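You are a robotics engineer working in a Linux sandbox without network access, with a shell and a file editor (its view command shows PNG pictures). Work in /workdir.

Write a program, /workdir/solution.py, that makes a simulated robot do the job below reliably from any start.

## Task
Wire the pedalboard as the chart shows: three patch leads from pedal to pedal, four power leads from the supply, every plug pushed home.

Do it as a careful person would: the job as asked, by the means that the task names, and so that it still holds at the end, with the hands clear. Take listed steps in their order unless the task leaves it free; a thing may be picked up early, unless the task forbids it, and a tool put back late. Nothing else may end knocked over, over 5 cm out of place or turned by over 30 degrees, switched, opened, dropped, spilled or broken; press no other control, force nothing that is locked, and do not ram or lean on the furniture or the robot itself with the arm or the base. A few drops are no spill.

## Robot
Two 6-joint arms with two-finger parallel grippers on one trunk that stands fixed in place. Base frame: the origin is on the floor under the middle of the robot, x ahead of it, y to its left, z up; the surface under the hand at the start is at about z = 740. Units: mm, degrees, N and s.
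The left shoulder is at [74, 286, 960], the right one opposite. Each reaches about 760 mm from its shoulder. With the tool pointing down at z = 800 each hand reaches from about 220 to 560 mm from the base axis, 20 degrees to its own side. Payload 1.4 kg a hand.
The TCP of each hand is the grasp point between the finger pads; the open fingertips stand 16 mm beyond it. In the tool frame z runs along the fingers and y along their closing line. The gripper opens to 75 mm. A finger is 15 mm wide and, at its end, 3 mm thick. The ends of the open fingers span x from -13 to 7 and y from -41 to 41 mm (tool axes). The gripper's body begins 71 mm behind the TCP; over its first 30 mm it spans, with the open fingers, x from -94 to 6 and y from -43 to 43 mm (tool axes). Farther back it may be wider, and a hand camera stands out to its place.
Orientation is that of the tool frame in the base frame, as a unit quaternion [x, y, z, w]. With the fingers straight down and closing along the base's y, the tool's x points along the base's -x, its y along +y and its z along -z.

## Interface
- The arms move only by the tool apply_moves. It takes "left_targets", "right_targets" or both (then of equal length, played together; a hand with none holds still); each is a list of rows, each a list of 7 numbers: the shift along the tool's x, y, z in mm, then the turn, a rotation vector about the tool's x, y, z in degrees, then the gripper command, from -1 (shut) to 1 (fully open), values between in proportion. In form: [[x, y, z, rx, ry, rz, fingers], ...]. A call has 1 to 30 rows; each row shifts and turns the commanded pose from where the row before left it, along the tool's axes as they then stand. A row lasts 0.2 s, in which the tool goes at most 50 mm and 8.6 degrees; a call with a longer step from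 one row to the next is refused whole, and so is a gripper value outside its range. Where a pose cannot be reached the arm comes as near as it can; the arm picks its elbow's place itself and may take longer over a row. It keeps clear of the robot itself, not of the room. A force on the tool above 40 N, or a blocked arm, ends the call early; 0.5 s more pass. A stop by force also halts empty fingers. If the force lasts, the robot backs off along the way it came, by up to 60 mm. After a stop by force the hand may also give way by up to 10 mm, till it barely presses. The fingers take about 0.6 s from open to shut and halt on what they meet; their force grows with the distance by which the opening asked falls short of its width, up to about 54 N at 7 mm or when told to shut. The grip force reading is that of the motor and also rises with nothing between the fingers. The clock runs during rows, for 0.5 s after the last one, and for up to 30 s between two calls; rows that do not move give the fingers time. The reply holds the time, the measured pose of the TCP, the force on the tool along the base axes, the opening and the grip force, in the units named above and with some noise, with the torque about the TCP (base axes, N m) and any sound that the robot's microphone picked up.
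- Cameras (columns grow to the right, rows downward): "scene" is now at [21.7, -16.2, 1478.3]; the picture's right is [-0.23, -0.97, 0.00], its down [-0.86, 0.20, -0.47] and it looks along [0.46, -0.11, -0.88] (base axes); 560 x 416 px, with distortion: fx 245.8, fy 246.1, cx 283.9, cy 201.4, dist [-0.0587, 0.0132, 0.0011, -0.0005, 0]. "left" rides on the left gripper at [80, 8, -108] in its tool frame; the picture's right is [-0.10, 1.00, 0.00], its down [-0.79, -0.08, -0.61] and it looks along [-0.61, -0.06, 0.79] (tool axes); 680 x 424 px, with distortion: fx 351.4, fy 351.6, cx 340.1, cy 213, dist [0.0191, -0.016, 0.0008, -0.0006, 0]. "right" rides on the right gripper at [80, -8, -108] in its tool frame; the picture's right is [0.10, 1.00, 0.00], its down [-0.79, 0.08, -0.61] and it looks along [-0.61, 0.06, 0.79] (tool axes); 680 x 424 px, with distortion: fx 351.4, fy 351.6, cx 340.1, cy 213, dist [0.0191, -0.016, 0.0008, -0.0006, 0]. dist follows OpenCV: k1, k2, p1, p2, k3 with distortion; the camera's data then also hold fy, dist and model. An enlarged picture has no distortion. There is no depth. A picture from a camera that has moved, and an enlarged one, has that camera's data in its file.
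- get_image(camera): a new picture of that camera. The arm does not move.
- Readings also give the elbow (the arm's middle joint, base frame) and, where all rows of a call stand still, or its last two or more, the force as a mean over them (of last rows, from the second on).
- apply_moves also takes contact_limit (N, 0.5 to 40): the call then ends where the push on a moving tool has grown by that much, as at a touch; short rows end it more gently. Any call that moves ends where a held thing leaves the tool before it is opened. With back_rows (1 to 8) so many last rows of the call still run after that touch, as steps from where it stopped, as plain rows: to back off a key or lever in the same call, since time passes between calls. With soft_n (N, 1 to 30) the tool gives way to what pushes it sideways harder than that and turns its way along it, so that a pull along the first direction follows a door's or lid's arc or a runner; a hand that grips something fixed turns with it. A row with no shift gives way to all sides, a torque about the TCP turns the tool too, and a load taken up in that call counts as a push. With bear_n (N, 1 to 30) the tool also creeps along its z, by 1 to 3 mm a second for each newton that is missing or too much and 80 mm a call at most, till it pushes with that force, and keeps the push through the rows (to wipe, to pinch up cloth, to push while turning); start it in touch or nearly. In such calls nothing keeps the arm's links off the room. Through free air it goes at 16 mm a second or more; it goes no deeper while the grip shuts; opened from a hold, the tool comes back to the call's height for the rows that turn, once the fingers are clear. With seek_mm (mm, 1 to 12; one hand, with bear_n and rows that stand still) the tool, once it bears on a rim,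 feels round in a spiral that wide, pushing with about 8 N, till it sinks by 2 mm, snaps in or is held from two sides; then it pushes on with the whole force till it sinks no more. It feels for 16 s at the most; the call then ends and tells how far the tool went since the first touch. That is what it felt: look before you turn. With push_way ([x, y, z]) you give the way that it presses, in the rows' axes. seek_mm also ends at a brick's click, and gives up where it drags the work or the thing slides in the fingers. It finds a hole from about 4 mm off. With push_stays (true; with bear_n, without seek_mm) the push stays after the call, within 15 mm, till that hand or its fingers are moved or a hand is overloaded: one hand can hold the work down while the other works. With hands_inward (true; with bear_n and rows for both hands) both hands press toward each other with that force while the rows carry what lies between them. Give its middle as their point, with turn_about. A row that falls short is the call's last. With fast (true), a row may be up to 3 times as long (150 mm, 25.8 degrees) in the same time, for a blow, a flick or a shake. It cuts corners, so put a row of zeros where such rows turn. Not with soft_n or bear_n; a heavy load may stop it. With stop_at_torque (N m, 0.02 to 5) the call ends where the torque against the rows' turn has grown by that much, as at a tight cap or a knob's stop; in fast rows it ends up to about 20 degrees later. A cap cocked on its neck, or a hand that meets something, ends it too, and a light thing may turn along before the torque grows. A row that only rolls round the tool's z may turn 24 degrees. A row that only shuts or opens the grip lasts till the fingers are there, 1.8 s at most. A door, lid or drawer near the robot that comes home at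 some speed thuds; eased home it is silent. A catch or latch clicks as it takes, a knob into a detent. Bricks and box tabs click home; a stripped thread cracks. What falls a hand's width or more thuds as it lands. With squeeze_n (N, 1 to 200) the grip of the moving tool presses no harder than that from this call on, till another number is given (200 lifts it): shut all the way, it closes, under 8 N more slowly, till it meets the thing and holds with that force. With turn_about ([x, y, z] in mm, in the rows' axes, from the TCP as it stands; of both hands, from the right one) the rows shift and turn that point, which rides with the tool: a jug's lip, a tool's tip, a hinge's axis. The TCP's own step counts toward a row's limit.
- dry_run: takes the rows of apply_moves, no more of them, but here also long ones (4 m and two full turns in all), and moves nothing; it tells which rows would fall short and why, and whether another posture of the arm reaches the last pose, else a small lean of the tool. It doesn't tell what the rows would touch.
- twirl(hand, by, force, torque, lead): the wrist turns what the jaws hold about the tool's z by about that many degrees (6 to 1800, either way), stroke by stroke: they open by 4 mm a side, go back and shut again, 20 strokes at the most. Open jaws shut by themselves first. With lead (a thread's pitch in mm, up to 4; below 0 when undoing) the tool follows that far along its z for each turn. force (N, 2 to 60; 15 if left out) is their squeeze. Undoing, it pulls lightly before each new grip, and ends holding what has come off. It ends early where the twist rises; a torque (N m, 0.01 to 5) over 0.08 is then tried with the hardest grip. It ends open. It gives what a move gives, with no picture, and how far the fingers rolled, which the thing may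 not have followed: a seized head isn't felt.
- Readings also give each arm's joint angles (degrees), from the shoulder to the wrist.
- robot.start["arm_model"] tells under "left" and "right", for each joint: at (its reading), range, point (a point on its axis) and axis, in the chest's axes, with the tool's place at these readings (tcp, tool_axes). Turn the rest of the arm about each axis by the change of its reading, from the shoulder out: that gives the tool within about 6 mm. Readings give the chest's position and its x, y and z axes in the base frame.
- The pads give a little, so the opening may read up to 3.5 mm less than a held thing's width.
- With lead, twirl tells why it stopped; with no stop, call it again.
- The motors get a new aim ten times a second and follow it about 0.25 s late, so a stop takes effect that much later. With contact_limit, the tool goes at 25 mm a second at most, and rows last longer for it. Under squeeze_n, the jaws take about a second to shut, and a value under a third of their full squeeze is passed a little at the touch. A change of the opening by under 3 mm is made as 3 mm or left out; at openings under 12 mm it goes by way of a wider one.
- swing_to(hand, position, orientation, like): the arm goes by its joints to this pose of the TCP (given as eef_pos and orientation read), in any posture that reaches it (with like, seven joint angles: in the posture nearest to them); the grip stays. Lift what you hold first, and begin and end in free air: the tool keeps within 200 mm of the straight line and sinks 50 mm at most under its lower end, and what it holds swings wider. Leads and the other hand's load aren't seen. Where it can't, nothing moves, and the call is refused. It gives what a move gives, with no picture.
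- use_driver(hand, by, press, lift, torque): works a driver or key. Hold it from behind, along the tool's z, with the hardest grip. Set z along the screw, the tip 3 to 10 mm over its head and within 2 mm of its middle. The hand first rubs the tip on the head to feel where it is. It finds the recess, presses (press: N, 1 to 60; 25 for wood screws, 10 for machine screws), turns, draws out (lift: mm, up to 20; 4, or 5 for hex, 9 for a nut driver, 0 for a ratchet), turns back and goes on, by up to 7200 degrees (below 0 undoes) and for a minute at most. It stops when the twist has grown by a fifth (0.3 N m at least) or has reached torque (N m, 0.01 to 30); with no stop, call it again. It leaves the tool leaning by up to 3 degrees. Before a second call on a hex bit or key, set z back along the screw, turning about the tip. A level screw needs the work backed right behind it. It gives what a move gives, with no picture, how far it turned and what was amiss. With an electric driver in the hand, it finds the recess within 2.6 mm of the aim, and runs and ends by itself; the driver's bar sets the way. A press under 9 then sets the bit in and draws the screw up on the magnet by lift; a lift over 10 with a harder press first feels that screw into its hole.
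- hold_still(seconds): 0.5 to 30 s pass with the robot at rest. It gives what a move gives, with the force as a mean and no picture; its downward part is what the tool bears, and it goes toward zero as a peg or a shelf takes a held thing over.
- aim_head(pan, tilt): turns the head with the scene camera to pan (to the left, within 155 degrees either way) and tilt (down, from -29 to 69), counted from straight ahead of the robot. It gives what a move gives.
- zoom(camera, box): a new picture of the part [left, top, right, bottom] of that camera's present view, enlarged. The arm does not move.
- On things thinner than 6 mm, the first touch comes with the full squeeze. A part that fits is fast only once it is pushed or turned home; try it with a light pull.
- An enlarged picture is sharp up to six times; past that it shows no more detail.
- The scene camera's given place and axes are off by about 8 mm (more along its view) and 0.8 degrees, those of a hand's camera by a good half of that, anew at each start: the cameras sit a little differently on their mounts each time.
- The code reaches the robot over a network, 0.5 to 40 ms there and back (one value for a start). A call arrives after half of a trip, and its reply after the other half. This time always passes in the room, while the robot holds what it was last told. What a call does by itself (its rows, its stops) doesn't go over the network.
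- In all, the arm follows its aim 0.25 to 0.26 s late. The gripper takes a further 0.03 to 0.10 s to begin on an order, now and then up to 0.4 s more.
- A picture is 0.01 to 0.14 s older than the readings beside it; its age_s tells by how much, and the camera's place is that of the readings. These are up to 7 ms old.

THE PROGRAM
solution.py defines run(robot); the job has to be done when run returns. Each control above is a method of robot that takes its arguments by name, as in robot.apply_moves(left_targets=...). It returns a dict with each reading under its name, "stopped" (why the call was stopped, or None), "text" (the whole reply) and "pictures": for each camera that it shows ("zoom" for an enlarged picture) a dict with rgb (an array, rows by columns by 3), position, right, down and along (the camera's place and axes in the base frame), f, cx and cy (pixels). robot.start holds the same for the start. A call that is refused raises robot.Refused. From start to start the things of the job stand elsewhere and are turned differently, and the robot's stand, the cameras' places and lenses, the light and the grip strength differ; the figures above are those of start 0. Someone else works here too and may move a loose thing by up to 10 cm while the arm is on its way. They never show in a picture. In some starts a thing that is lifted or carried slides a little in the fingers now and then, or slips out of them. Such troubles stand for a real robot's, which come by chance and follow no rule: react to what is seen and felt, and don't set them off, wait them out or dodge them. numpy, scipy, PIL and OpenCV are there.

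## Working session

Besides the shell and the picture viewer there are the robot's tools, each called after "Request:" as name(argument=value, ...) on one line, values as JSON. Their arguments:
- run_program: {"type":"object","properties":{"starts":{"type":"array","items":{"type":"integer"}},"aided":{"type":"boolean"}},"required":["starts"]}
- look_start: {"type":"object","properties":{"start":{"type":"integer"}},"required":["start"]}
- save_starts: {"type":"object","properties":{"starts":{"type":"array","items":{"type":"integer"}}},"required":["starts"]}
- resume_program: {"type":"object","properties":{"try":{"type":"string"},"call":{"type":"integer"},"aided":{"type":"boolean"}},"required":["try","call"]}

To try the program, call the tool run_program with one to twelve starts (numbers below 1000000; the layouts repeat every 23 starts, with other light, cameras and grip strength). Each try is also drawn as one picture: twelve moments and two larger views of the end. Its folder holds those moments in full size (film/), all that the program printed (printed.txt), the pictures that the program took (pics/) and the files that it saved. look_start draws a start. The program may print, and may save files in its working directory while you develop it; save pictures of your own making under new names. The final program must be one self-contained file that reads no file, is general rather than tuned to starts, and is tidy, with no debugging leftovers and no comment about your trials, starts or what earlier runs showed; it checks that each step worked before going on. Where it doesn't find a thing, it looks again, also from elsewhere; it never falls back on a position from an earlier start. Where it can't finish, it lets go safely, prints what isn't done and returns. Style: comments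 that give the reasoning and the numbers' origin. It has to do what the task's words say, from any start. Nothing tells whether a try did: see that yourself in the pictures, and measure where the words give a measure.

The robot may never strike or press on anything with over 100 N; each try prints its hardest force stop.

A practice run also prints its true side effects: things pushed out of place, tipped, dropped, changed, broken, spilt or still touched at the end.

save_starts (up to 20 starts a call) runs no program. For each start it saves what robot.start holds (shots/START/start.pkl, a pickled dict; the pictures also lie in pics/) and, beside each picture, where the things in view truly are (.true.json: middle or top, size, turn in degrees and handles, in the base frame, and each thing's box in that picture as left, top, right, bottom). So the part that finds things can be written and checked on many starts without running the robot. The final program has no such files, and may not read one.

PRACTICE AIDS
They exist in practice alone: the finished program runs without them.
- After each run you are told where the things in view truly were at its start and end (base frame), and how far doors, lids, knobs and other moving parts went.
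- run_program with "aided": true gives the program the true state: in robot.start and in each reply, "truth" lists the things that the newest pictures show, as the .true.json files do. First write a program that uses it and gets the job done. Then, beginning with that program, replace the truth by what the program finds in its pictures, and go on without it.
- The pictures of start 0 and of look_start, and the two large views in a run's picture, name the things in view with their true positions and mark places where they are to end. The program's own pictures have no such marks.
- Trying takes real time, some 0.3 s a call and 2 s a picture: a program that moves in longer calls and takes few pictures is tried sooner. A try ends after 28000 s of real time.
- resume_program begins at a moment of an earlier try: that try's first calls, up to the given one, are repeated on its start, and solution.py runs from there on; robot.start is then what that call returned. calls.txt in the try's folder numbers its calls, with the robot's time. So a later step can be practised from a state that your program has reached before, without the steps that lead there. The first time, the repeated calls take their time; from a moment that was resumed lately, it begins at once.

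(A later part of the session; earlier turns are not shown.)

View /workdir/runs/064_start419/film.png

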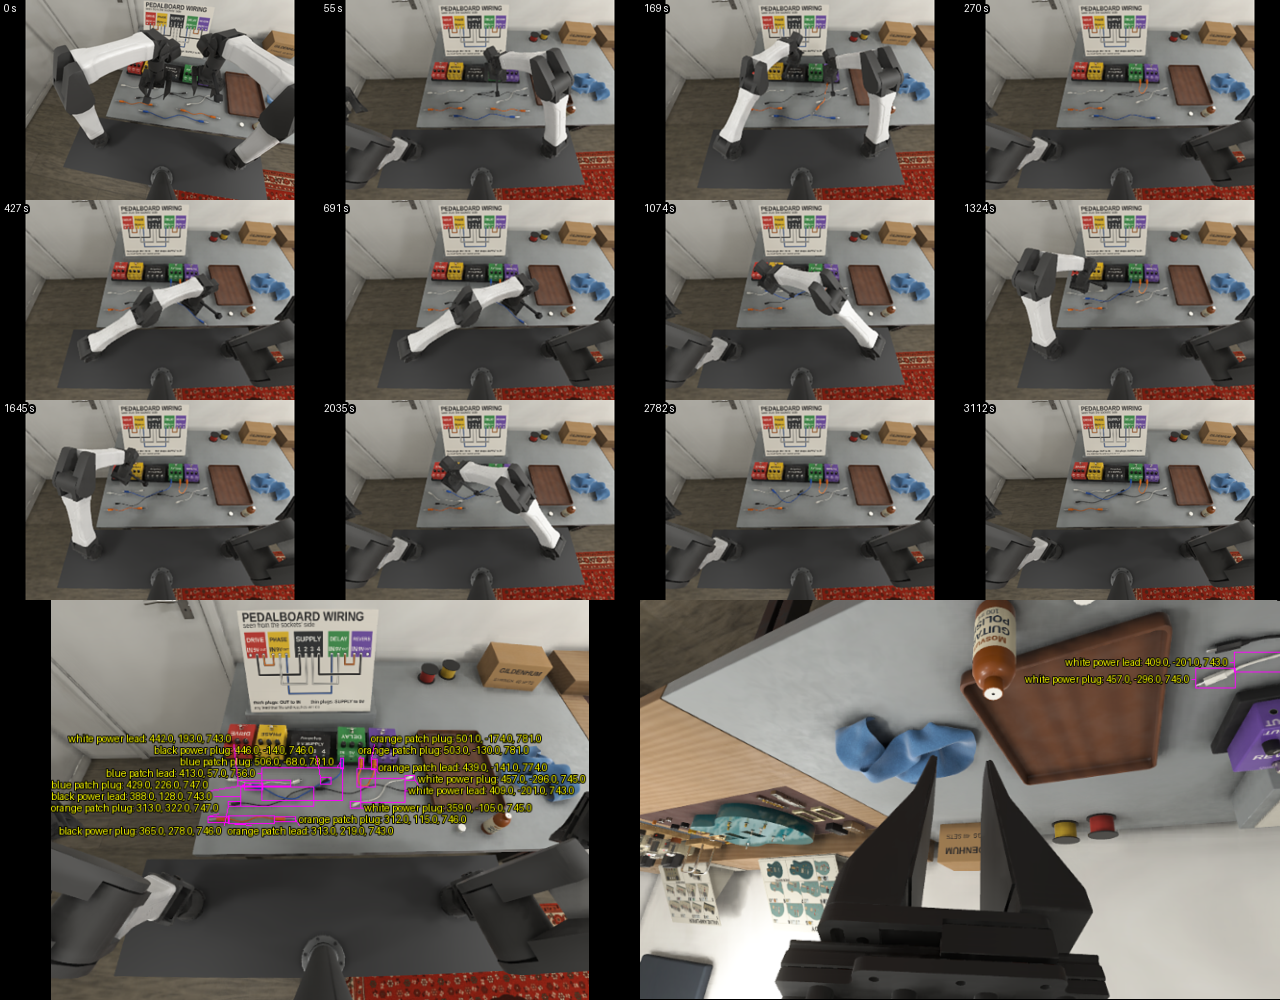

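```bash
cd /workdir; md5sum solution.py dev/final_064.py; ls runs/064_start419; ls runs/064_start419/pics | head -80; cat runs/064_start419/printed.txt | head -80
```

```text
8764caf518875cdf00cdd31c3cdd6a39  solution.py
8764caf518875cdf00cdd31c3cdd6a39  dev/final_064.py
calls.txt
film
film.png
pics
printed.txt
solution.py
000_left.json
000_left.png
000_right.json
000_right.png
000_scene.json
000_scene.png
005_scene.json
005_scene.png
006_zoom.json
006_zoom.png
008_left.json
008_left.png
011_left.json
011_left.png
013_left.json
013_left.png
015_left.json
015_left.png
018_left.json
018_left.png
020_left.json
020_left.png
023_left.json
023_left.png
025_left.json
025_left.png
028_left.json
028_left.png
032_right.json
032_right.png
034_right.json
034_right.png
037_right.json
037_right.png
039_right.json
039_right.png
041_right.json
041_right.png
044_zoom.json
044_zoom.png
045_zoom.json
045_zoom.png
048_left.json
048_left.png
053_zoom.json
053_zoom.png
054_zoom.json
054_zoom.png
057_left.json
057_left.png
062_zoom.json
062_zoom.png
063_zoom.json
063_zoom.png
067_left.json
067_left.png
068_zoom.json
068_zoom.png
069_zoom.json
069_zoom.png
081_zoom.json
081_zoom.png
082_zoom.json
082_zoom.png
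085_right.json
085_right.png
086_zoom.json
086_zoom.png
092_zoom.json
092_zoom.png
1001_right.json
1001_right.png
1002_zoom.json
1002_zoom.png
1003_zoom.json
1003_zoom.png
100_right.json
100_right.png
1018_zoom.json
1018_zoom.png
Once more, for it no longer lies where it was seen
Once more, for it no longer lies where it was seen
Once more, for a finger came down on something
Once more, for it no longer lies where it was seen
Once more, for a finger came down on something
Once more, for a finger came down on something
Once more, for the left arm fell short
left arm: it found no way there; nothing moved
Once more, for the left arm fell short
Once more, for it no longer lies where it was seen
Once more, for it no longer lies where it was seen
Once more, for it no longer lies where it was seen
Once more, for it no longer lies where it was seen
Once more, for its cable no longer lies where it was seen
Once more, for it no longer lies where it was seen
Once more, for it no longer lies where it was seen
Once more, for it no longer lies where it was seen
Once more, for its cable no longer lies where it was seen
Once more, for its cable no longer lies where it was seen
Once more, for its cable no longer lies where it was seen
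Once more, for it no longer lies where it was seen
Once more, for it no longer lies where it was seen
Once more, for it no longer lies where it was seen
Once more, for it no longer lies where it was seen
Once more, for its cable no longer lies where it was seen
Once more, for its cable no longer lies where it was seen
Once more, for out of the right arm's reach
Once more, for it no longer lies where it was seen
Once more, for it no longer lies where it was seen
Once more, for it no longer lies where it was seen
Once more, for its cable no longer lies where it was seen
Once more, for it no longer lies where it was seen
Once more, for its cable no longer lies where it was seen
Once more, for it no longer lies where it was seen
Once more, for out of the right arm's reach
Once more, for it no longer lies where it was seen
Once more, for it no longer lies where it was seen
Once more, for it no longer lies where it was seen
Once more, for it no longer lies where it was seen
Once more, for the fingers closed at 0.0 mm, not on the plug alone
Once more, for the fingers closed at 0.0 mm, not on the plug alone
Once more, for the fingers closed at 0.0 mm, not on the plug alone
Once more, for it no longer lies where it was seen
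Once more, for a finger came down on something
Once more, for the fingers closed at 0.0 mm, not on the plug alone
Once more, for the fingers closed at 0.0 mm, not on the plug alone
Once more, for the fingers closed at 0.0 mm, not on the plug alone
Once more, for a finger came down on something
Once more, for it no longer lies where it was seen
Once more, for its cable no longer lies where it was seen
Once more, for its cable no longer lies where it was seen
Once more, for its cable no longer lies where it was seen
Once more, for its cable no longer lies where it was seen
Once more, for its cable no longer lies where it was seen
Once more, for its cable no longer lies where it was seen
Once more, for its cable no longer lies where it was seen
Once more, for the fingers closed at 0.0 mm, not on the plug alone
left arm: the left arm fell short
Once more, for its cable no longer lies where it was seen
Once more, for it no longer lies where it was seen
Once more, for its cable no longer lies where it was seen
Not done: DRIVE OUT, PHASE IN, PHASE OUT, DRIVE 9V, supply 1, PHASE 9V, supply 2, supply 3, DELAY 9V, supply 4, REVERB 9V
```

```bash
cd /workdir/dev; wc -l p1.py p2.py p3.py p4.py; cat cal.py; cat mont.py; cat build.sh
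```

```text
   544 p1.py
   325 p2.py
   391 p3.py
   661 p4.py
  1921 total
from off import *
import json
def rep(f):
    j=json.load(open(f[:-4]+'.json')); j['rgb']=cv2.imread(f)[...,::-1].copy(); return {'pictures':{'x':j}}
def board(d):
    P=sorted(glob.glob(f'/workdir/runs/{d}/pics/*.png'))
    sc=[f for f in P if f.endswith('scene.png')][1]; zm=[f for f in P if f.endswith('zoom.png')][0]
    given=View(rep(sc)); origin,axes=find_board(given)
    head=given.at((given.p-origin)@axes,axes.T@given.R)
    seen,marks,_=resect(View(rep(zm)).at(head.p,head.R),8,1,(32,10,3))
    axes=given.R@seen.R.T; b=Board(); b.origin=np.r_[(given.p-axes@seen.p)[:2],SOCKET_HEIGHT]; b.axes=about(EZ,bearing(axes[:,0]))
    return b,marks,P,(given.p-axes@seen.p)[2]
if __name__=='__main__':
    b,marks,P,z=board('062_start407'); print(b.origin,bearing(b.axes[:,0]),marks,z)
    ims=[]
    for f in [f for f in P if f.endswith('left.png')][1:]:
        v=View(rep(f)); v=v.at(*b.from_base(v.p,v.R))
        out=[]
        for reaches in ((32,10,3),(45,20,8,3),(60,25,10,3)):
            s,m,_=resect(v,35,9,reaches); out.append((len(find_marks(v,reaches[0])[0]),m,s.p-v.p,rotv(s.R@v.R.T)/RAD))
        dbg.log(f[-12:],*out)
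        im=v.rgb[...,::-1].copy()
        for mk in MARKS:
            x,y=v.project(mk.middle); cv2.circle(im,(int(x),int(y)),3,(0,255,0) if not mk.small else (255,0,255),-1)
        ims.append(im)
    mont(ims[:3]+ims[4:],3,'m1.png',.65)
import sys, cv2, numpy as np
def mont(files, cols, out, scale=1.0, crop=None, labels=None):
    ims=[]
    for i,f in enumerate(files):
        im=cv2.imread(f) if isinstance(f,str) else f
        if crop: im=im[crop[1]:crop[3],crop[0]:crop[2]]
        if scale!=1: im=cv2.resize(im,None,fx=scale,fy=scale,interpolation=cv2.INTER_CUBIC if scale>1 else cv2.INTER_AREA)
        im=im.copy()
        lab=labels[i] if labels else (f[-34:] if isinstance(f,str) else str(i))
        cv2.putText(im,lab,(3,12),0,0.42,(0,0,0),3);cv2.putText(im,lab,(3,12),0,0.42,(0,255,255),1)
        ims.append(im)
    h=max(i.shape[0] for i in ims); w=max(i.shape[1] for i in ims)
    rows=(len(ims)+cols-1)//cols
    M=np.zeros((rows*h,cols*w,3),np.uint8)
    for i,im in enumerate(ims):
        M[i//cols*h:i//cols*h+im.shape[0],i%cols*w:i%cols*w+im.shape[1]]=im
    cv2.imwrite(out,M)
if __name__=='__main__':
    mont(sys.argv[4:],int(sys.argv[2]),sys.argv[1],float(sys.argv[3]))
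#!/bin/bash
# build.sh [python lines for the dev wrapper]  |  build.sh final
cd /workdir; cat dev/p1.py dev/p2.py dev/p3.py dev/p4.py > dev/main.py
if [ "$1" = final ]; then grep -v '#DBG$' dev/main.py > solution.py
else printf "import sys; sys.path.insert(0,'/workdir/dev')\nimport dbg\n$1\nfrom main import run\n" > solution.py; fi
```

```bash
cd /workdir/dev; cat p1.py
```

```text
"""Wires the pedalboard: first the three patch leads, then the four power leads.

The lettering on the pedals ties the three cameras and both arms to the board. The scene camera
finds the leads; a hand camera then measures one plug, on the table and again between the fingers,
and the hand pushes it into its socket until it snaps. After each plug the table is looked over
anew, so a plug that has slipped, rolled or been moved is simply taken from where it now lies.

Lengths are mm, angles degrees, forces N. Unless said otherwise places are in the board's frame:
origin in the middle of the row of sockets, x into the sockets, y to the left, z up. A heading is
the way a pin or a hand points, seen from above; 0 is into the sockets.
"""
from collections import namedtuple
import copy

import cv2
import numpy as np
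from PIL import Image, ImageDraw, ImageFont
from scipy.spatial.transform import Rotation
import dbg  #DBG

# ---------------------------------------------------------------------------------------------
# The job and its things. Sizes are measured on the parts in enlarged pictures.

PEDALS = {'DRIVE': 243., 'PHASE': 137., 'DELAY': -137., 'REVERB': -243.}   # y of their middles
JACKS = {'IN': 31., '9V': 0., 'OUT': -31.}                                  # y from a pedal's middle
SOCKETS = {f'{pedal} {jack}': y + dy for pedal, y in PEDALS.items() for jack, dy in JACKS.items()}
SOCKETS.update({f'supply {n}': 75. - 30 * n for n in (1, 2, 3, 4)})
TOP = 23.05          # the tops of the pedals and of the supply
TABLE = -41.
SOCKET_HEIGHT = 781.  # base frame: the surface at 740, less TABLE

# The chart behind the board, each line with the colour of the lead that is cut to its length.
Line = namedtuple('Line', 'colour left right')
CHART = [Line('orange', 'DRIVE OUT', 'PHASE IN'), Line('blue', 'PHASE OUT', 'DELAY IN'),
         Line('orange', 'DELAY OUT', 'REVERB IN'),
         Line('black', 'DRIVE 9V', 'supply 1'), Line('white', 'PHASE 9V', 'supply 2'),
         Line('white', 'supply 3', 'DELAY 9V'), Line('black', 'supply 4', 'REVERB 9V')]

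# A plug is a pin, an eight-sided body and a strain relief. The pads take it `grip` behind the
# body's front: far enough back for the fingers to stay 4 mm off the pedal when it is home.
# Between the pads, which hide a little of it, it seems `held` wide.
Kind = namedtuple('Kind', 'width body relief pin grip held')
PATCH = Kind(13., 28., 8., 30., 17.5, 13.)
POWER = Kind(10.3, 21.5, 9., 9.5, 15., 10.)
KIND = {'orange': PATCH, 'blue': PATCH, 'white': POWER, 'black': POWER}
TAKES = {socket: KIND[line.colour] for line in CHART for socket in line[1:]}
CABLE = {'orange': 150., 'blue': 312., 'white': 189., 'black': 281.}      # from relief to relief

Plug = namedtuple('Plug', 'middle heading score')     # middle of the body; score 1.2 if all is seen
Lead = namedtuple('Lead', 'colour plugs socket course')   # loose plugs; the socket that holds the rest


class Miss(Exception):
    """A step didn't work. The job goes on from a fresh look at the table."""


# ---------------------------------------------------------------------------------------------
# Geometry. All of it takes stacks of values as well as single ones.

RAD = np.pi / 180
EX, EY, EZ = np.eye(3)


def norm(v):
    return np.linalg.norm(v, axis=-1)


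def wrap(angle):
    return (angle + 180) % 360 - 180


def ramp(x, low, high):
    return np.clip((x - low) / (high - low), 0, 1)


def towards(heading):
    return np.stack([np.cos(heading * RAD), np.sin(heading * RAD), np.zeros(np.shape(heading))], -1)


def bearing(v):
    return np.arctan2(v[..., 1], v[..., 0]) / RAD


def rotm(v):
    """Rotation vector (radians) to matrix."""
    v = np.array(v, float)
    return Rotation.from_rotvec(v.reshape(-1, 3)).as_matrix().reshape(v.shape[:-1] + (3, 3))


def rotv(R):
    return Rotation.from_matrix(np.array(R).reshape(-1, 3, 3)).as_rotvec().reshape(R.shape[:-1])


def about(axis, angle):
    return rotm(np.multiply.outer(angle, axis) * RAD)


def back(R):
    return np.swapaxes(R, -1, -2)


def apply(R, v):
    return (R @ np.asarray(v)[..., None])[..., 0]


def posture(heading, tilt=30., roll=0.):
    """Tool axes. Tilted by 30 degrees the fingers' slanting front edge stands nearly upright, clear
    of the pedals, and the hand camera sees plug and socket together."""
    return about(EZ, heading) @ about(EX, roll) @ about(EY, -tilt) @ np.diag([-1., 1, -1])


def heading_of(R):
    return bearing(np.cross(R[..., 1], EZ))


def pitch_of(axes):
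    """How far a plug points down."""
    return -np.arcsin(axes[2, 0]) / RAD


def corners(xs, ys, zs):
    return np.array([(x, y, z) for x in xs for y in ys for z in zs], float)


# ---------------------------------------------------------------------------------------------
# Pictures, and where a camera stands as told by the board's lettering.

def pick(image, px):
    """The image's values at any array of (column, row)."""
    flat = np.float32(px).reshape(-1, 2)
    block = np.zeros((len(flat) // 1000 + 1, 1000, 2), np.float32)   # remap wants a plane of places
    block.reshape(-1, 2)[:len(flat)] = flat
    out = cv2.remap(image, block, None, cv2.INTER_LINEAR, borderMode=cv2.BORDER_REPLICATE)
    return out.reshape(-1, *image.shape[2:])[:len(flat)].reshape(px.shape[:-1] + image.shape[2:])


class View:
    """A picture with its lens, and the camera's place p and axes R in the frame of the moment."""

    def __init__(self, reply):
        picture, = reply['pictures'].values()
        self.rgb = picture['rgb']
        self.size = np.array(self.rgb.shape[1::-1])
        self.f = np.array([picture['f'], picture.get('fy', picture['f'])])
        self.centre = np.array([picture['cx'], picture['cy']])
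        self.dist = np.array(picture.get('dist', np.zeros(5)), float)
        self.p = np.array(picture['position'], float)
        self.R = rotm(rotv(np.array([picture['right'], picture['down'], picture['along']]).T))

    def at(self, p, R):
        view = copy.copy(self)
        view.p, view.R = p, R
        return view

    def project(self, X):
        X = (X - self.p) @ self.R
        x, y = (np.clip(X[..., i] / np.maximum(X[..., 2], 1e-3), -1.7, 1.7) for i in (0, 1))
        if self.dist.any():
            k1, k2, p1, p2, k3 = self.dist
            r = x * x + y * y
            x, y = x * k + 2 * p1 * x * y + p2 * (r + 2 * x * x), y * k + p1 * (r + 2 * y * y) + 2 * p2 * x * y
        return np.stack([x, y], -1) * self.f + self.centre

    def shows(self, X, border=0):
        px = self.project(X)
        return ((px > border) & (px < self.size - 1 - border)).all(-1)

    def colours(self, X):
        return pick(self.rgb, self.project(X))

    def drop(self, X, z):
        """X, moved along the line of sight to the height z."""
        return self.p + (X - self.p) * ((z - self.p[2]) / (X[..., 2] - self.p[2]))[..., None]

    def box(self, X):
        px = self.project(X)
        low = np.clip(px.min(0), 0, self.size - 20)
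        return [*map(float, low), *map(float, np.clip(px.max(0), low + 20, self.size))]


FINE = 3    # pixels per mm of the marks' patterns
Mark = namedtuple('Mark', 'middle right down pattern channel small')


def lettering(text, width, height):
    sheet = Image.new('L', (900, 160))
    pen = ImageDraw.Draw(sheet)
    pen.text((20, 20), text, 255, ImageFont.load_default(100), stroke_width=2)
    if text == '1':     # the supply's 1 has a foot, that of the built-in font has none
        left, _, right, bottom = sheet.getbbox()
        pen.rectangle((left, bottom - 11, right + 16, bottom - 1), 255)
    size = round(width * FINE), round(height * FINE)
    ink = cv2.resize(np.float32(sheet.crop(sheet.getbbox())), size, interpolation=cv2.INTER_AREA)
    return cv2.GaussianBlur(np.pad(ink, 2 * FINE), (0, 0), 1.)


def socket_ring(radius, face):
    r = np.hypot(*np.mgrid[-7 * FINE:7 * FINE + 1, -7 * FINE:7 * FINE + 1]) / FINE
    return cv2.GaussianBlur(np.float32(np.where(r < radius, 0, np.where(r < radius + .7, 150, face))), (0, 0), 1.)


def board_marks():
    """All that is printed on the board, and its sockets, each with the colour channel that shows
    it best against its paint: red, yellow (with black letters), green, violet and black."""
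    marks = []

    def add(middle, right, down, pattern, channel, small=False):
        marks.append(Mark(np.array(middle, float), right, down, pattern, np.float32(channel), small))

    for name, dy, height, ink, paint in (('DRIVE', -.2, 15.8, EY, EX), ('PHASE', -.3, 14, -EX, EX),
                                         ('DELAY', .6, 14.8, EX, EY), ('REVERB', -.1, 11.7, EY, EZ)):
        add((75.6, PEDALS[name] + dy, TOP), EY, EX, lettering(name, 67.5, height), ink)
        for jack, w, h, on_top, radius in (('IN', 12.6, 10, 1.06, 3.6), ('9V', 16.2, 10, 1.06, 3.15),
                                           ('OUT', 23.3, 8.2, 1, 3.6)):
            y = SOCKETS[f'{name} {jack}']
            add((0, y, 14.75), -EY, -EZ, lettering(jack, w, h), ink)
            add((9.1, y, TOP), -EY, -EX, lettering(jack, w * on_top, h * on_top), ink)
            add((-.4, y, 0), -EY, -EZ, socket_ring(radius, 200), paint, True)
    grey = .3, .4, .3
    for n in '1234':
        y = SOCKETS[f'supply {n}']
        add((0, y, 14.75), -EY, -EZ, lettering(n, 7.7 if n == '4' else 6.9, 10), grey)
        add((10.6, y + .2, TOP), -EY, -EX, lettering(n, 11 if n == '4' else 9.8, 14.2), grey)
        add((-.4, y, 0), -EY, -EZ, socket_ring(3.15, 15), grey, True)
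    add((39.6, -.6, TOP), -EY, -EX, lettering('9 V SUPPLY', 88, 11.2), grey)
    return marks


MARKS = board_marks()


def find_marks(view, reach):
    """The marks that show within `reach` mm of where the view expects them: their places on the
    board, and the points in their planes where they seem to be."""
    def vertex(before, at, after):
        return .5 * (before - after) / min(before - 2 * at + after, -1e-9)

    found = []
    for mark in MARKS:
        sight = (mark.middle - view.p) / norm(mark.middle - view.p)
        facing = sight @ np.cross(mark.right, mark.down) > .2
        # The rings are alike and 30 mm apart, so a wide search would mix them up.
        if not facing or not view.shows(mark.middle, -reach) or (mark.small and reach > 15):
            continue
        m = int(reach * FINE)
        h, w = mark.pattern.shape
        i, j = np.mgrid[-m:h + m, -m:w + m]
        X = mark.middle + ((j - (w - 1) / 2)[..., None] * mark.right + (i - (h - 1) / 2)[..., None] * mark.down) / FINE
        match = cv2.matchTemplate(view.colours(X).astype(np.float32) @ mark.channel, mark.pattern, cv2.TM_CCOEFF_NORMED)
        i, j = np.unravel_index(match.argmax(), match.shape)
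        if match[i, j] > .62 and 0 < i < 2 * m and 0 < j < 2 * m and view.shows(X[i:i + h:h - 1, j:j + w:w - 1]).all():
            shift = ((j - m + vertex(*match[i, j - 1:j + 2])) * mark.right
                     + (i - m + vertex(*match[i - 1:i + 2, j])) * mark.down)
            found.append((mark.middle, mark.middle + shift / FINE))
    return np.array(found).reshape(-1, 2, 3).transpose(1, 0, 2)


def resect(view, spread, turn, reaches):
    """Moves the view to where the marks fit, from within about `spread` mm and `turn` degrees.
    Gives the new view, how many marks agree, and the information matrix of its shift and turn."""
    given, prior = view, np.diag(np.repeat([spread, turn * RAD], 3) ** -2.)
    for reach in reaches:
        X, seen = find_marks(view, reach)
        if len(X) < 3:
            return given, 0, None
        px = view.project(seen)
        for slack in np.r_[np.geomspace(2 * reach, 1, 10), 1, 1]:    # wrong matches lose weight by and by
            now = view.project(X)
            slopes = np.stack([(view.project(X - .01 * e) - now) / .01 for e in np.eye(3)]
                              + [(view.project(X - 1e-4 * np.cross(e, X - view.p)) - now) / 1e-4 for e in np.eye(3)], -1)
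            # A mark is good to 0.2 pixels and to the 0.12 mm of its measured place.
            noise = np.hypot(.2, .12 * view.f[0] / ((X - view.p) @ view.R[:, 2]))[:, None]
            error, slopes = (px - now) / noise, slopes / noise[..., None]
            weight = (1 + (norm(error) / (2.5 * slack)) ** 2) ** -2 / slack ** 2
            info = np.einsum('n,nia,nib->ab', weight, slopes, slopes)
            pull = prior @ np.r_[given.p - view.p, rotv(given.R @ view.R.T)]
            step = np.linalg.solve(info + prior, np.einsum('n,nia,ni->a', weight, slopes, error) + pull)
            view = view.at(view.p + step[:3], rotm(step[3:]) @ view.R)
    return view, (norm(error) < 3).sum(), info


def board_shift(views, reach):
    """How the board has slid on the table, seen by cameras whose places are known: (shift, turn),
    or None if too few marks agree."""
    X, seen = [], []
    for view in views:
        a, b = find_marks(view, reach)
        X.append(a[:, :2] @ [1, 1j])
        seen.append(view.drop(b, a[:, 2])[:, :2] @ [1, 1j])
    X, seen = np.concatenate(X), np.concatenate(seen)
    if len(X) < 6:
        return None
    error = np.abs(seen - X)
    for slack in np.geomspace(reach, .4, 8):
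        weight = (1 + (error / slack) ** 2) ** -2
        a, b = weight @ X / weight.sum(), weight @ seen / weight.sum()
        turn = np.angle(weight @ ((seen - b) * np.conj(X - a)))
        shift = b - a * np.exp(1j * turn)
        error = np.abs(seen - shift - X * np.exp(1j * turn))
    return (np.array([shift.real, shift.imag, 0]), turn / RAD) if (error < .8).sum() >= 6 else None


def find_board(view):
    """The board's origin and axes in the base frame, roughly, from the row of four painted tops."""
    x, y = np.mgrid[250:900:4, -600:600:4]
    tops = np.dstack([x, y, np.full(x.shape, SOCKET_HEIGHT + TOP)])
    hsv = cv2.cvtColor(view.colours(tops), cv2.COLOR_RGB2HSV_FULL).astype(float)
    paints = [cv2.blur(np.float32((np.abs(wrap(hsv[..., 0] * 360 / 256 - hue)) < within) & (hsv[..., 1] > vivid)), (22, 28))
              for hue, within, vivid in ((0, 14, 110), (46, 14, 110), (132, 35, 70), (262, 28, 70))]
    best = -1, None, None
    for turn in np.arange(-40., 41):
        c, s, _ = towards(turn) / 4
        share = sum(cv2.warpAffine(paint, np.array([[1, 0, -dy * c], [0, 1, dy * s]]), paint.shape[::-1])
                    for paint, dy in zip(paints, PEDALS.values())) / 4
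        i = np.unravel_index(share.argmax(), share.shape)
        if share[i] > best[0]:
            best = share[i], tops[i], about(EZ, turn)
    _, middle, axes = best
    return middle - axes @ [52, 0, TOP], axes


# ---------------------------------------------------------------------------------------------
# Finding plugs and cables.

class Plan:
    """A piece of the table as from straight above, a pixel a mm, at the height of a lying plug's
    axis; with a mask (0 to 1) for each colour of lead."""
    HEIGHT = TABLE + 5.5

    def __init__(self, views, low, high):
        self.low = np.round(low[:2])
        x, y = np.mgrid[self.low[0]:high[0], self.low[1]:high[1]]
        self.places = X = np.dstack([x, y, np.full(x.shape, self.HEIGHT)])
        self.rgb = views[0].colours(X)
        for view in views[1:]:
            self.rgb = np.where(view.shows(X, 2)[..., None], view.colours(X), self.rgb)
        seen = np.any([view.shows(X) for view in views], 0) & ((x < -5) | (np.abs(y) > 322))     # all but the board
        if not seen.any():
            raise Miss('the camera does not see the table')
        # Colours are taken as log ratios to the ground around, which removes light, cast and
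        # shade. On the grey table orange is 1.5 redder than blue, blue is -1.1, white is 0.45
        # lighter and black 1.1 darker; the ramps reach about halfway there.
        table = np.where(seen[..., None], self.rgb, np.uint8(np.median(self.rgb[seen], 0)))
        logs, level = np.log(table + np.float32(4)), np.log(cv2.medianBlur(table, 45) + np.float32(4)).mean(2)
        # The hue has a median of its own: between table and dark plate, that of a channel may be a plug's.
        redness = logs[..., 0] - logs[..., 2]
        hue = cv2.medianBlur(np.uint8(np.clip(100 * redness + 128.5, 0, 255)), 45) / np.float32(100) - 1.28
        tone, warmth = logs.mean(2) - level, redness - hue
        plain = ramp(np.abs(warmth), .6, .35)
        dark_ground = np.minimum(level - np.percentile(level[seen], 65) + .35, 0)   # grey isn't white there
        masks = {'orange': ramp(warmth, .5, 1), 'blue': ramp(-warmth, .35, .75),
                 'white': ramp(tone + dark_ground, .08, .3) * plain, 'black': ramp(-tone, .35, .8) * plain}
        self.masks = {colour: mask * seen for colour, mask in masks.items()}
        # A black plug may shine between its dark edges: one face, 4 mm wide, so much that it is barely
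        # darker than the ground, or two of them a little.
        shine = [.85 * cv2.morphologyEx(self.masks['black'], cv2.MORPH_CLOSE, np.ones((n, n))) * ramp(-tone, dark, dark + .25)
                 for n, dark in ((5, 0), (9, .25))]
        self.solids = dict(self.masks, black=np.max([self.masks['black'], *shine], 0))
        self.off_table = cv2.blur(np.float32((dark_ground < -.1) | (np.abs(hue - np.median(hue[seen])) > .25) | ~seen), (41, 41))
        self.ridges = {colour: cv2.GaussianBlur(mask, (0, 0), .8) for colour, mask in self.masks.items()}

    def read(self, image, X):
        return pick(image, (X[..., :2] - self.low)[..., ::-1])

    def draw(self, image, X, value, width):
        cv2.polylines(image, [np.int32(X[:, :2] - self.low)[:, ::-1].copy()], False, value, width)

    def filled(self, colour, plug):
        """The share of this plug's body that shows its colour. A cable in its place fills 0.35."""
        kind = KIND[colour]
        spots = corners(np.linspace(-.45, .45, 8) * kind.body, np.linspace(-.4, .4, 5) * kind.width, (0,))
        return self.read(self.solids[colour], plug.middle + spots @ about(EZ, plug.heading).T).mean()

    def plugs(self, colour, headings=np.arange(0., 360, 10)):
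        """Whatever may be a plug of this colour, the best first. A body is full of the colour and
        has none beside it or ahead; a cable goes on from its rear."""
        kind, mask, solid = KIND[colour], self.masks[colour], self.solids[colour]
        l, w = kind.body / 2, kind.width / 2
        spots, weights = [], []
        for start, end, across, weight in ((1 - l, l - 1, np.linspace(1 - w, w - 1, 4), 1),
                                           (-l, l, (-w - 3.5, -w - 1.5, w + 1.5, w + 3.5), -.6),
                                           (l + 1.5, l + 5, (.5 - w, 1.5 - w, w - 1.5, w - .5), -.4),
                                           (-l - 10, -l - 5, (-w - .5, w + .5), -.2),
                                           (-l - 12, -l - 1, (0,), .2)):
            spots.append(corners(np.linspace(start, end, int((end - start) / 3) + 2), across, (0,)))
            weights += [weight / len(spots[-1])] * len(spots[-1])
        spots = np.concatenate(spots)

        def fit(X, heading):
            X = X[..., None, :] + spots @ back(about(EZ, heading))
            return self.read(solid, X) @ np.maximum(weights, 0) + self.read(mask, X) @ np.minimum(weights, 0)

        X = np.argwhere(cv2.blur(solid, (7, 7))[::2, ::2] > .66) * 2 + self.low
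        X = np.c_[X, np.full(len(X), self.HEIGHT)]
        scores, guesses = fit(X[:, None], headings), []
        while scores.size and scores.max() > .55 and len(guesses) < 30:
            i, j = np.unravel_index(scores.argmax(), scores.shape)
            near = np.mgrid[-2:2.1:.5, -2:2.1:.5, -9:9.1:1.5].reshape(3, -1).T
            score = fit(X[i] + near * [1, 1, 0], headings[j] + near[:, 2])
            best = np.average(near, 0, np.exp((score - score.max()) / .015))
            plug = Plug(X[i] + best * [1, 1, 0], wrap(headings[j] + best[2]), score.max())
            scores[np.ix_(norm(X - plug.middle) < kind.width, np.abs(wrap(headings - plug.heading)) < 120)] = 0
            # Front and rear look much alike; 30 mm of cable tell them apart.
            gaps = self.follow(colour, root(kind, plug), plug.heading + 180, 30)[-1].cost[0]
            guesses.append((plug.score - .03 * gaps, plug))
        plugs = []
        for worth, plug in sorted(guesses, key=lambda guess: -guess[0]):
            offsets = [np.abs((plug.middle - other.middle) @ about(EZ, other.heading)) for other in plugs]
            if worth > .5 and not any(along < kind.body and across < .7 * kind.width for along, across, _ in offsets):
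                plugs.append(plug)
        return plugs

    Step = namedtuple('Step', 'place heading cost parent')

    def follow(self, colour, place, heading, length):
        """The 400 cheapest ways that a cable may take from here, in steps of 3 mm. Bends and steps
        off its colour cost, so it runs straight on under or across another cable."""
        turns = np.arange(-12., 13, 4)
        steps = [self.Step(np.array([place]), np.array([heading]), np.zeros(1), np.zeros(1, int))]
        for _ in range(int(length / 3)):
            last = steps[-1]
            parent, turn = np.repeat(np.arange(len(last.cost)), len(turns)), np.tile(turns, len(last.cost))
            heading = last.heading[parent] + turn
            place = last.place[parent] + 3 * towards(heading)
            cost = last.cost[parent] + (turn / 20) ** 2 + ramp(self.read(self.ridges[colour], place), .85, .1)
            order = np.argsort(cost)
            alike = np.round(np.c_[place[:, :2] / 1.2, heading % 360 / 8]) @ [1e6, 1e2, 1]
            keep = order[np.sort(np.unique(alike[order], return_index=True)[1])][:400]
            steps.append(self.Step(place[keep], heading[keep], cost[keep], parent[keep]))
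        return steps

    @staticmethod
    def join(steps, colour, plug):
        """What it costs to take this plug for the far end of the cable in `steps`, and its course.
        A true lead costs under 10, or some 30 where much of it is hidden."""
        end = root(KIND[colour], plug)
        costs = [step.cost + (norm(step.place - end) / 2.5) ** 2 + (wrap(step.heading - plug.heading) / 20) ** 2
                 + ((3 * n - CABLE[colour]) / 15) ** 2 for n, step in enumerate(steps)]
        n = int(np.argmin([cost.min() for cost in costs]))
        return costs[n].min() + 30 * max(1.05 - plug.score, 0), Plan.course(steps[:n + 1], costs[n].argmin())

    @staticmethod
    def course(steps, i=0):
        """The places along the i-th cheapest of the ways in `steps`."""
        places = []
        for step in steps[::-1]:
            places.append(step.place[i])
            i = step.parent[i]
        return np.array(places[::-1])


def root(kind, plug):
    """Where the cable leaves a plug."""
    return plug.middle - towards(plug.heading) * (kind.body / 2 + kind.relief - 2)


def body_edges(kind):
    """The 24 edges of a plug's body (x along the pin), and the normals of the two faces at each."""
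    def around(angles):
        return np.roll(towards(angles), 1, -1)

    angles = np.arange(8) * 45.
    corner = around(angles + 22.5) * kind.width / 2 / np.cos(22.5 * RAD)
    following, half, cap, face = np.roll(corner, -1, 0), EX * kind.body / 2, np.tile(EX, (8, 1)), around(angles + 45)
    ends = np.stack([np.r_[corner + half, corner + half, corner - half],
                     np.r_[corner - half, following + half, following - half]], 1)
    return ends, np.stack([np.r_[around(angles), cap, -cap], np.r_[face, face, face]], 1)


def fit_plug(view, kind, middle, axes, spread, turn, level=False):
    """Fits the body's edges to an enlarged picture; its known size gives the distance. `spread` is
    how far it may be off (lengthwise in the picture, across, along the sight), with `level` at its
    given height; `turn` is how far it may be turned (roll, pitch, yaw). Gives its middle and axes,
    and the edges' mean strength."""
    edges, normals = body_edges(kind)
    sight = (middle - view.p) / norm(middle - view.p)
    across = np.cross(np.cross(sight, axes[:, 1]), sight) / norm(np.cross(sight, axes[:, 1]))
    ways = np.array([np.cross(across, sight), across, sight])
    ways[:2] -= level * np.outer(ways[:2, 2] / sight[2], sight)
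    sigma = np.r_[spread, np.array(turn) * RAD]
    scale = view.f[0] / ((middle - view.p) @ view.R[:, 2])        # pixels per mm
    image = cv2.GaussianBlur(np.log(view.rgb + np.float32(25)), (0, 0), max(.04 * scale, .6))
    # This filter answers to a step and not to a slope, so soft shadows don't draw the fit.
    sharp = np.float32([.25, .25, 0, -.75, -.75, 0, .75, .75, 0, -.25, -.25])[:, None]
    n, cell = 90, .1 * scale                                      # each edge is sought 9 mm around
    grid = np.mgrid[-n:n + 1, -n:n + 1].transpose(1, 2, 0) * cell
    rng = np.random.default_rng(0)

    def pose(u):
        x = u * sigma
        return middle + x[:, :3] @ ways, axes @ rotm(x[:, 3:] * [0, 1, 1]) @ rotm(x[:, 3:] * EX)

    def strength(u, maps):
        p, R = pose(u)
        off = view.project(p[:, None] + pieces.mean(1) @ back(R)) - centres
        at = np.clip(np.einsum('sab,nsb->nsa', frames, off) / cell, -n, n) + n
        at[..., 0] += np.arange(len(pieces)) * (2 * n + 1)
        return pick(maps, at[..., ::-1]) @ weights / weights.sum()

    best = np.zeros((1, 6))
    for width, reaches in ((1., (6, 4, 3, 2, 1, 0)), (.25, (3, 2, 1, 0))):
        (p,), (R,) = pose(best)
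        seen = (np.einsum('ei,efi->ef', (view.p - p) @ R - edges[:, 0], normals) > 0).any(1)
        pieces = np.array([(a + (b - a) * i / parts, a + (b - a) * (i + 1) / parts) for a, b in edges[seen]
                           for parts in [3 if a[0] != b[0] else 1] for i in range(parts)])
        px = view.project(p + pieces @ R.T)
        centres, lengths = px.mean(1), norm(px[:, 1] - px[:, 0]) + 1e-6
        along = (px[:, 1] - px[:, 0]) / lengths[:, None]
        frames = np.stack([along[:, ::-1] * [1, -1], along], 1)
        weights = lengths * np.where(pieces[:, 0, 0] != pieces[:, 1, 0], .6, 1)
        # For each piece of edge, a map of how strongly an edge of its length and slant shows.
        maps = np.concatenate([np.log1p(norm(cv2.filter2D(cv2.blur(
            pick(image, centre + grid @ frame), (2 * int(.4 * length / cell) + 1, 1)), -1, sharp)) / .03)
            for centre, frame, length in zip(centres, frames, lengths)])
        u = best + width * np.r_[np.zeros((1, 6)), rng.normal(size=(int(12000 * width), 6))]
        for reach in reaches:     # breed the best poses, on edges that are widened less and less
            widened = cv2.dilate(maps, np.ones((2 * reach + 1, 1)))
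            widened = cv2.GaussianBlur(widened, (1, 0), 0, sigmaY=.5 + reach / 2) if reach else maps
            jitter = np.minimum(.03 * (1 + reach) / (sigma * [1, 1, .2, 5, 12, 12]), .5)
            for _ in range(3):
                top = u[np.argsort(.012 * (u ** 2).sum(1) - strength(u, widened))[:30 + 30 * reach]]
                a, b, c = top[rng.integers(len(top), size=(3, 500 + 300 * reach))]
                u = np.r_[top, a + rng.uniform(0, .6, (len(a), 1)) * (b - c) + jitter * rng.normal(size=a.shape)]
        best = top[:5].mean(0)[None]
    (p,), (R,) = pose(best)
    dbg.fit(view, kind, middle, axes, spread, turn, p, R, strength(best, maps)[0])  #DBG
    return p, R, strength(best, maps)[0]


def find_finger(views, outline):
    """The shift that lays a finger's outline (pixels, clockwise) on an edge from dark to light. The
    fingers are what stays dark in the pictures from all places."""
    px, out = [], []
    for a, b in zip(outline, outline[1:]):
        px += [*np.linspace(a, b, 14)[1:-1]]
        out += [(b - a)[::-1] * [1, -1] / norm(b - a)] * 12
    light = np.minimum(np.max([view.rgb.mean(2) / np.median(view.rgb) for view in views], 0), 1.1).astype(np.float32)
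    best = np.zeros(2)
    for reach, step, probe in ((36, 1.5, 2), (2, .1, 1)):
        shifts = best + np.mgrid[-reach:reach:step, -reach:reach:step].reshape(2, -1).T
        outside, inside = (pick(light, shifts[:, None] + px + side * np.array(out)) for side in (probe, -probe))
        best = shifts[np.tanh((outside - inside) * probe ** 2).mean(1).argmax()]
    return best
```

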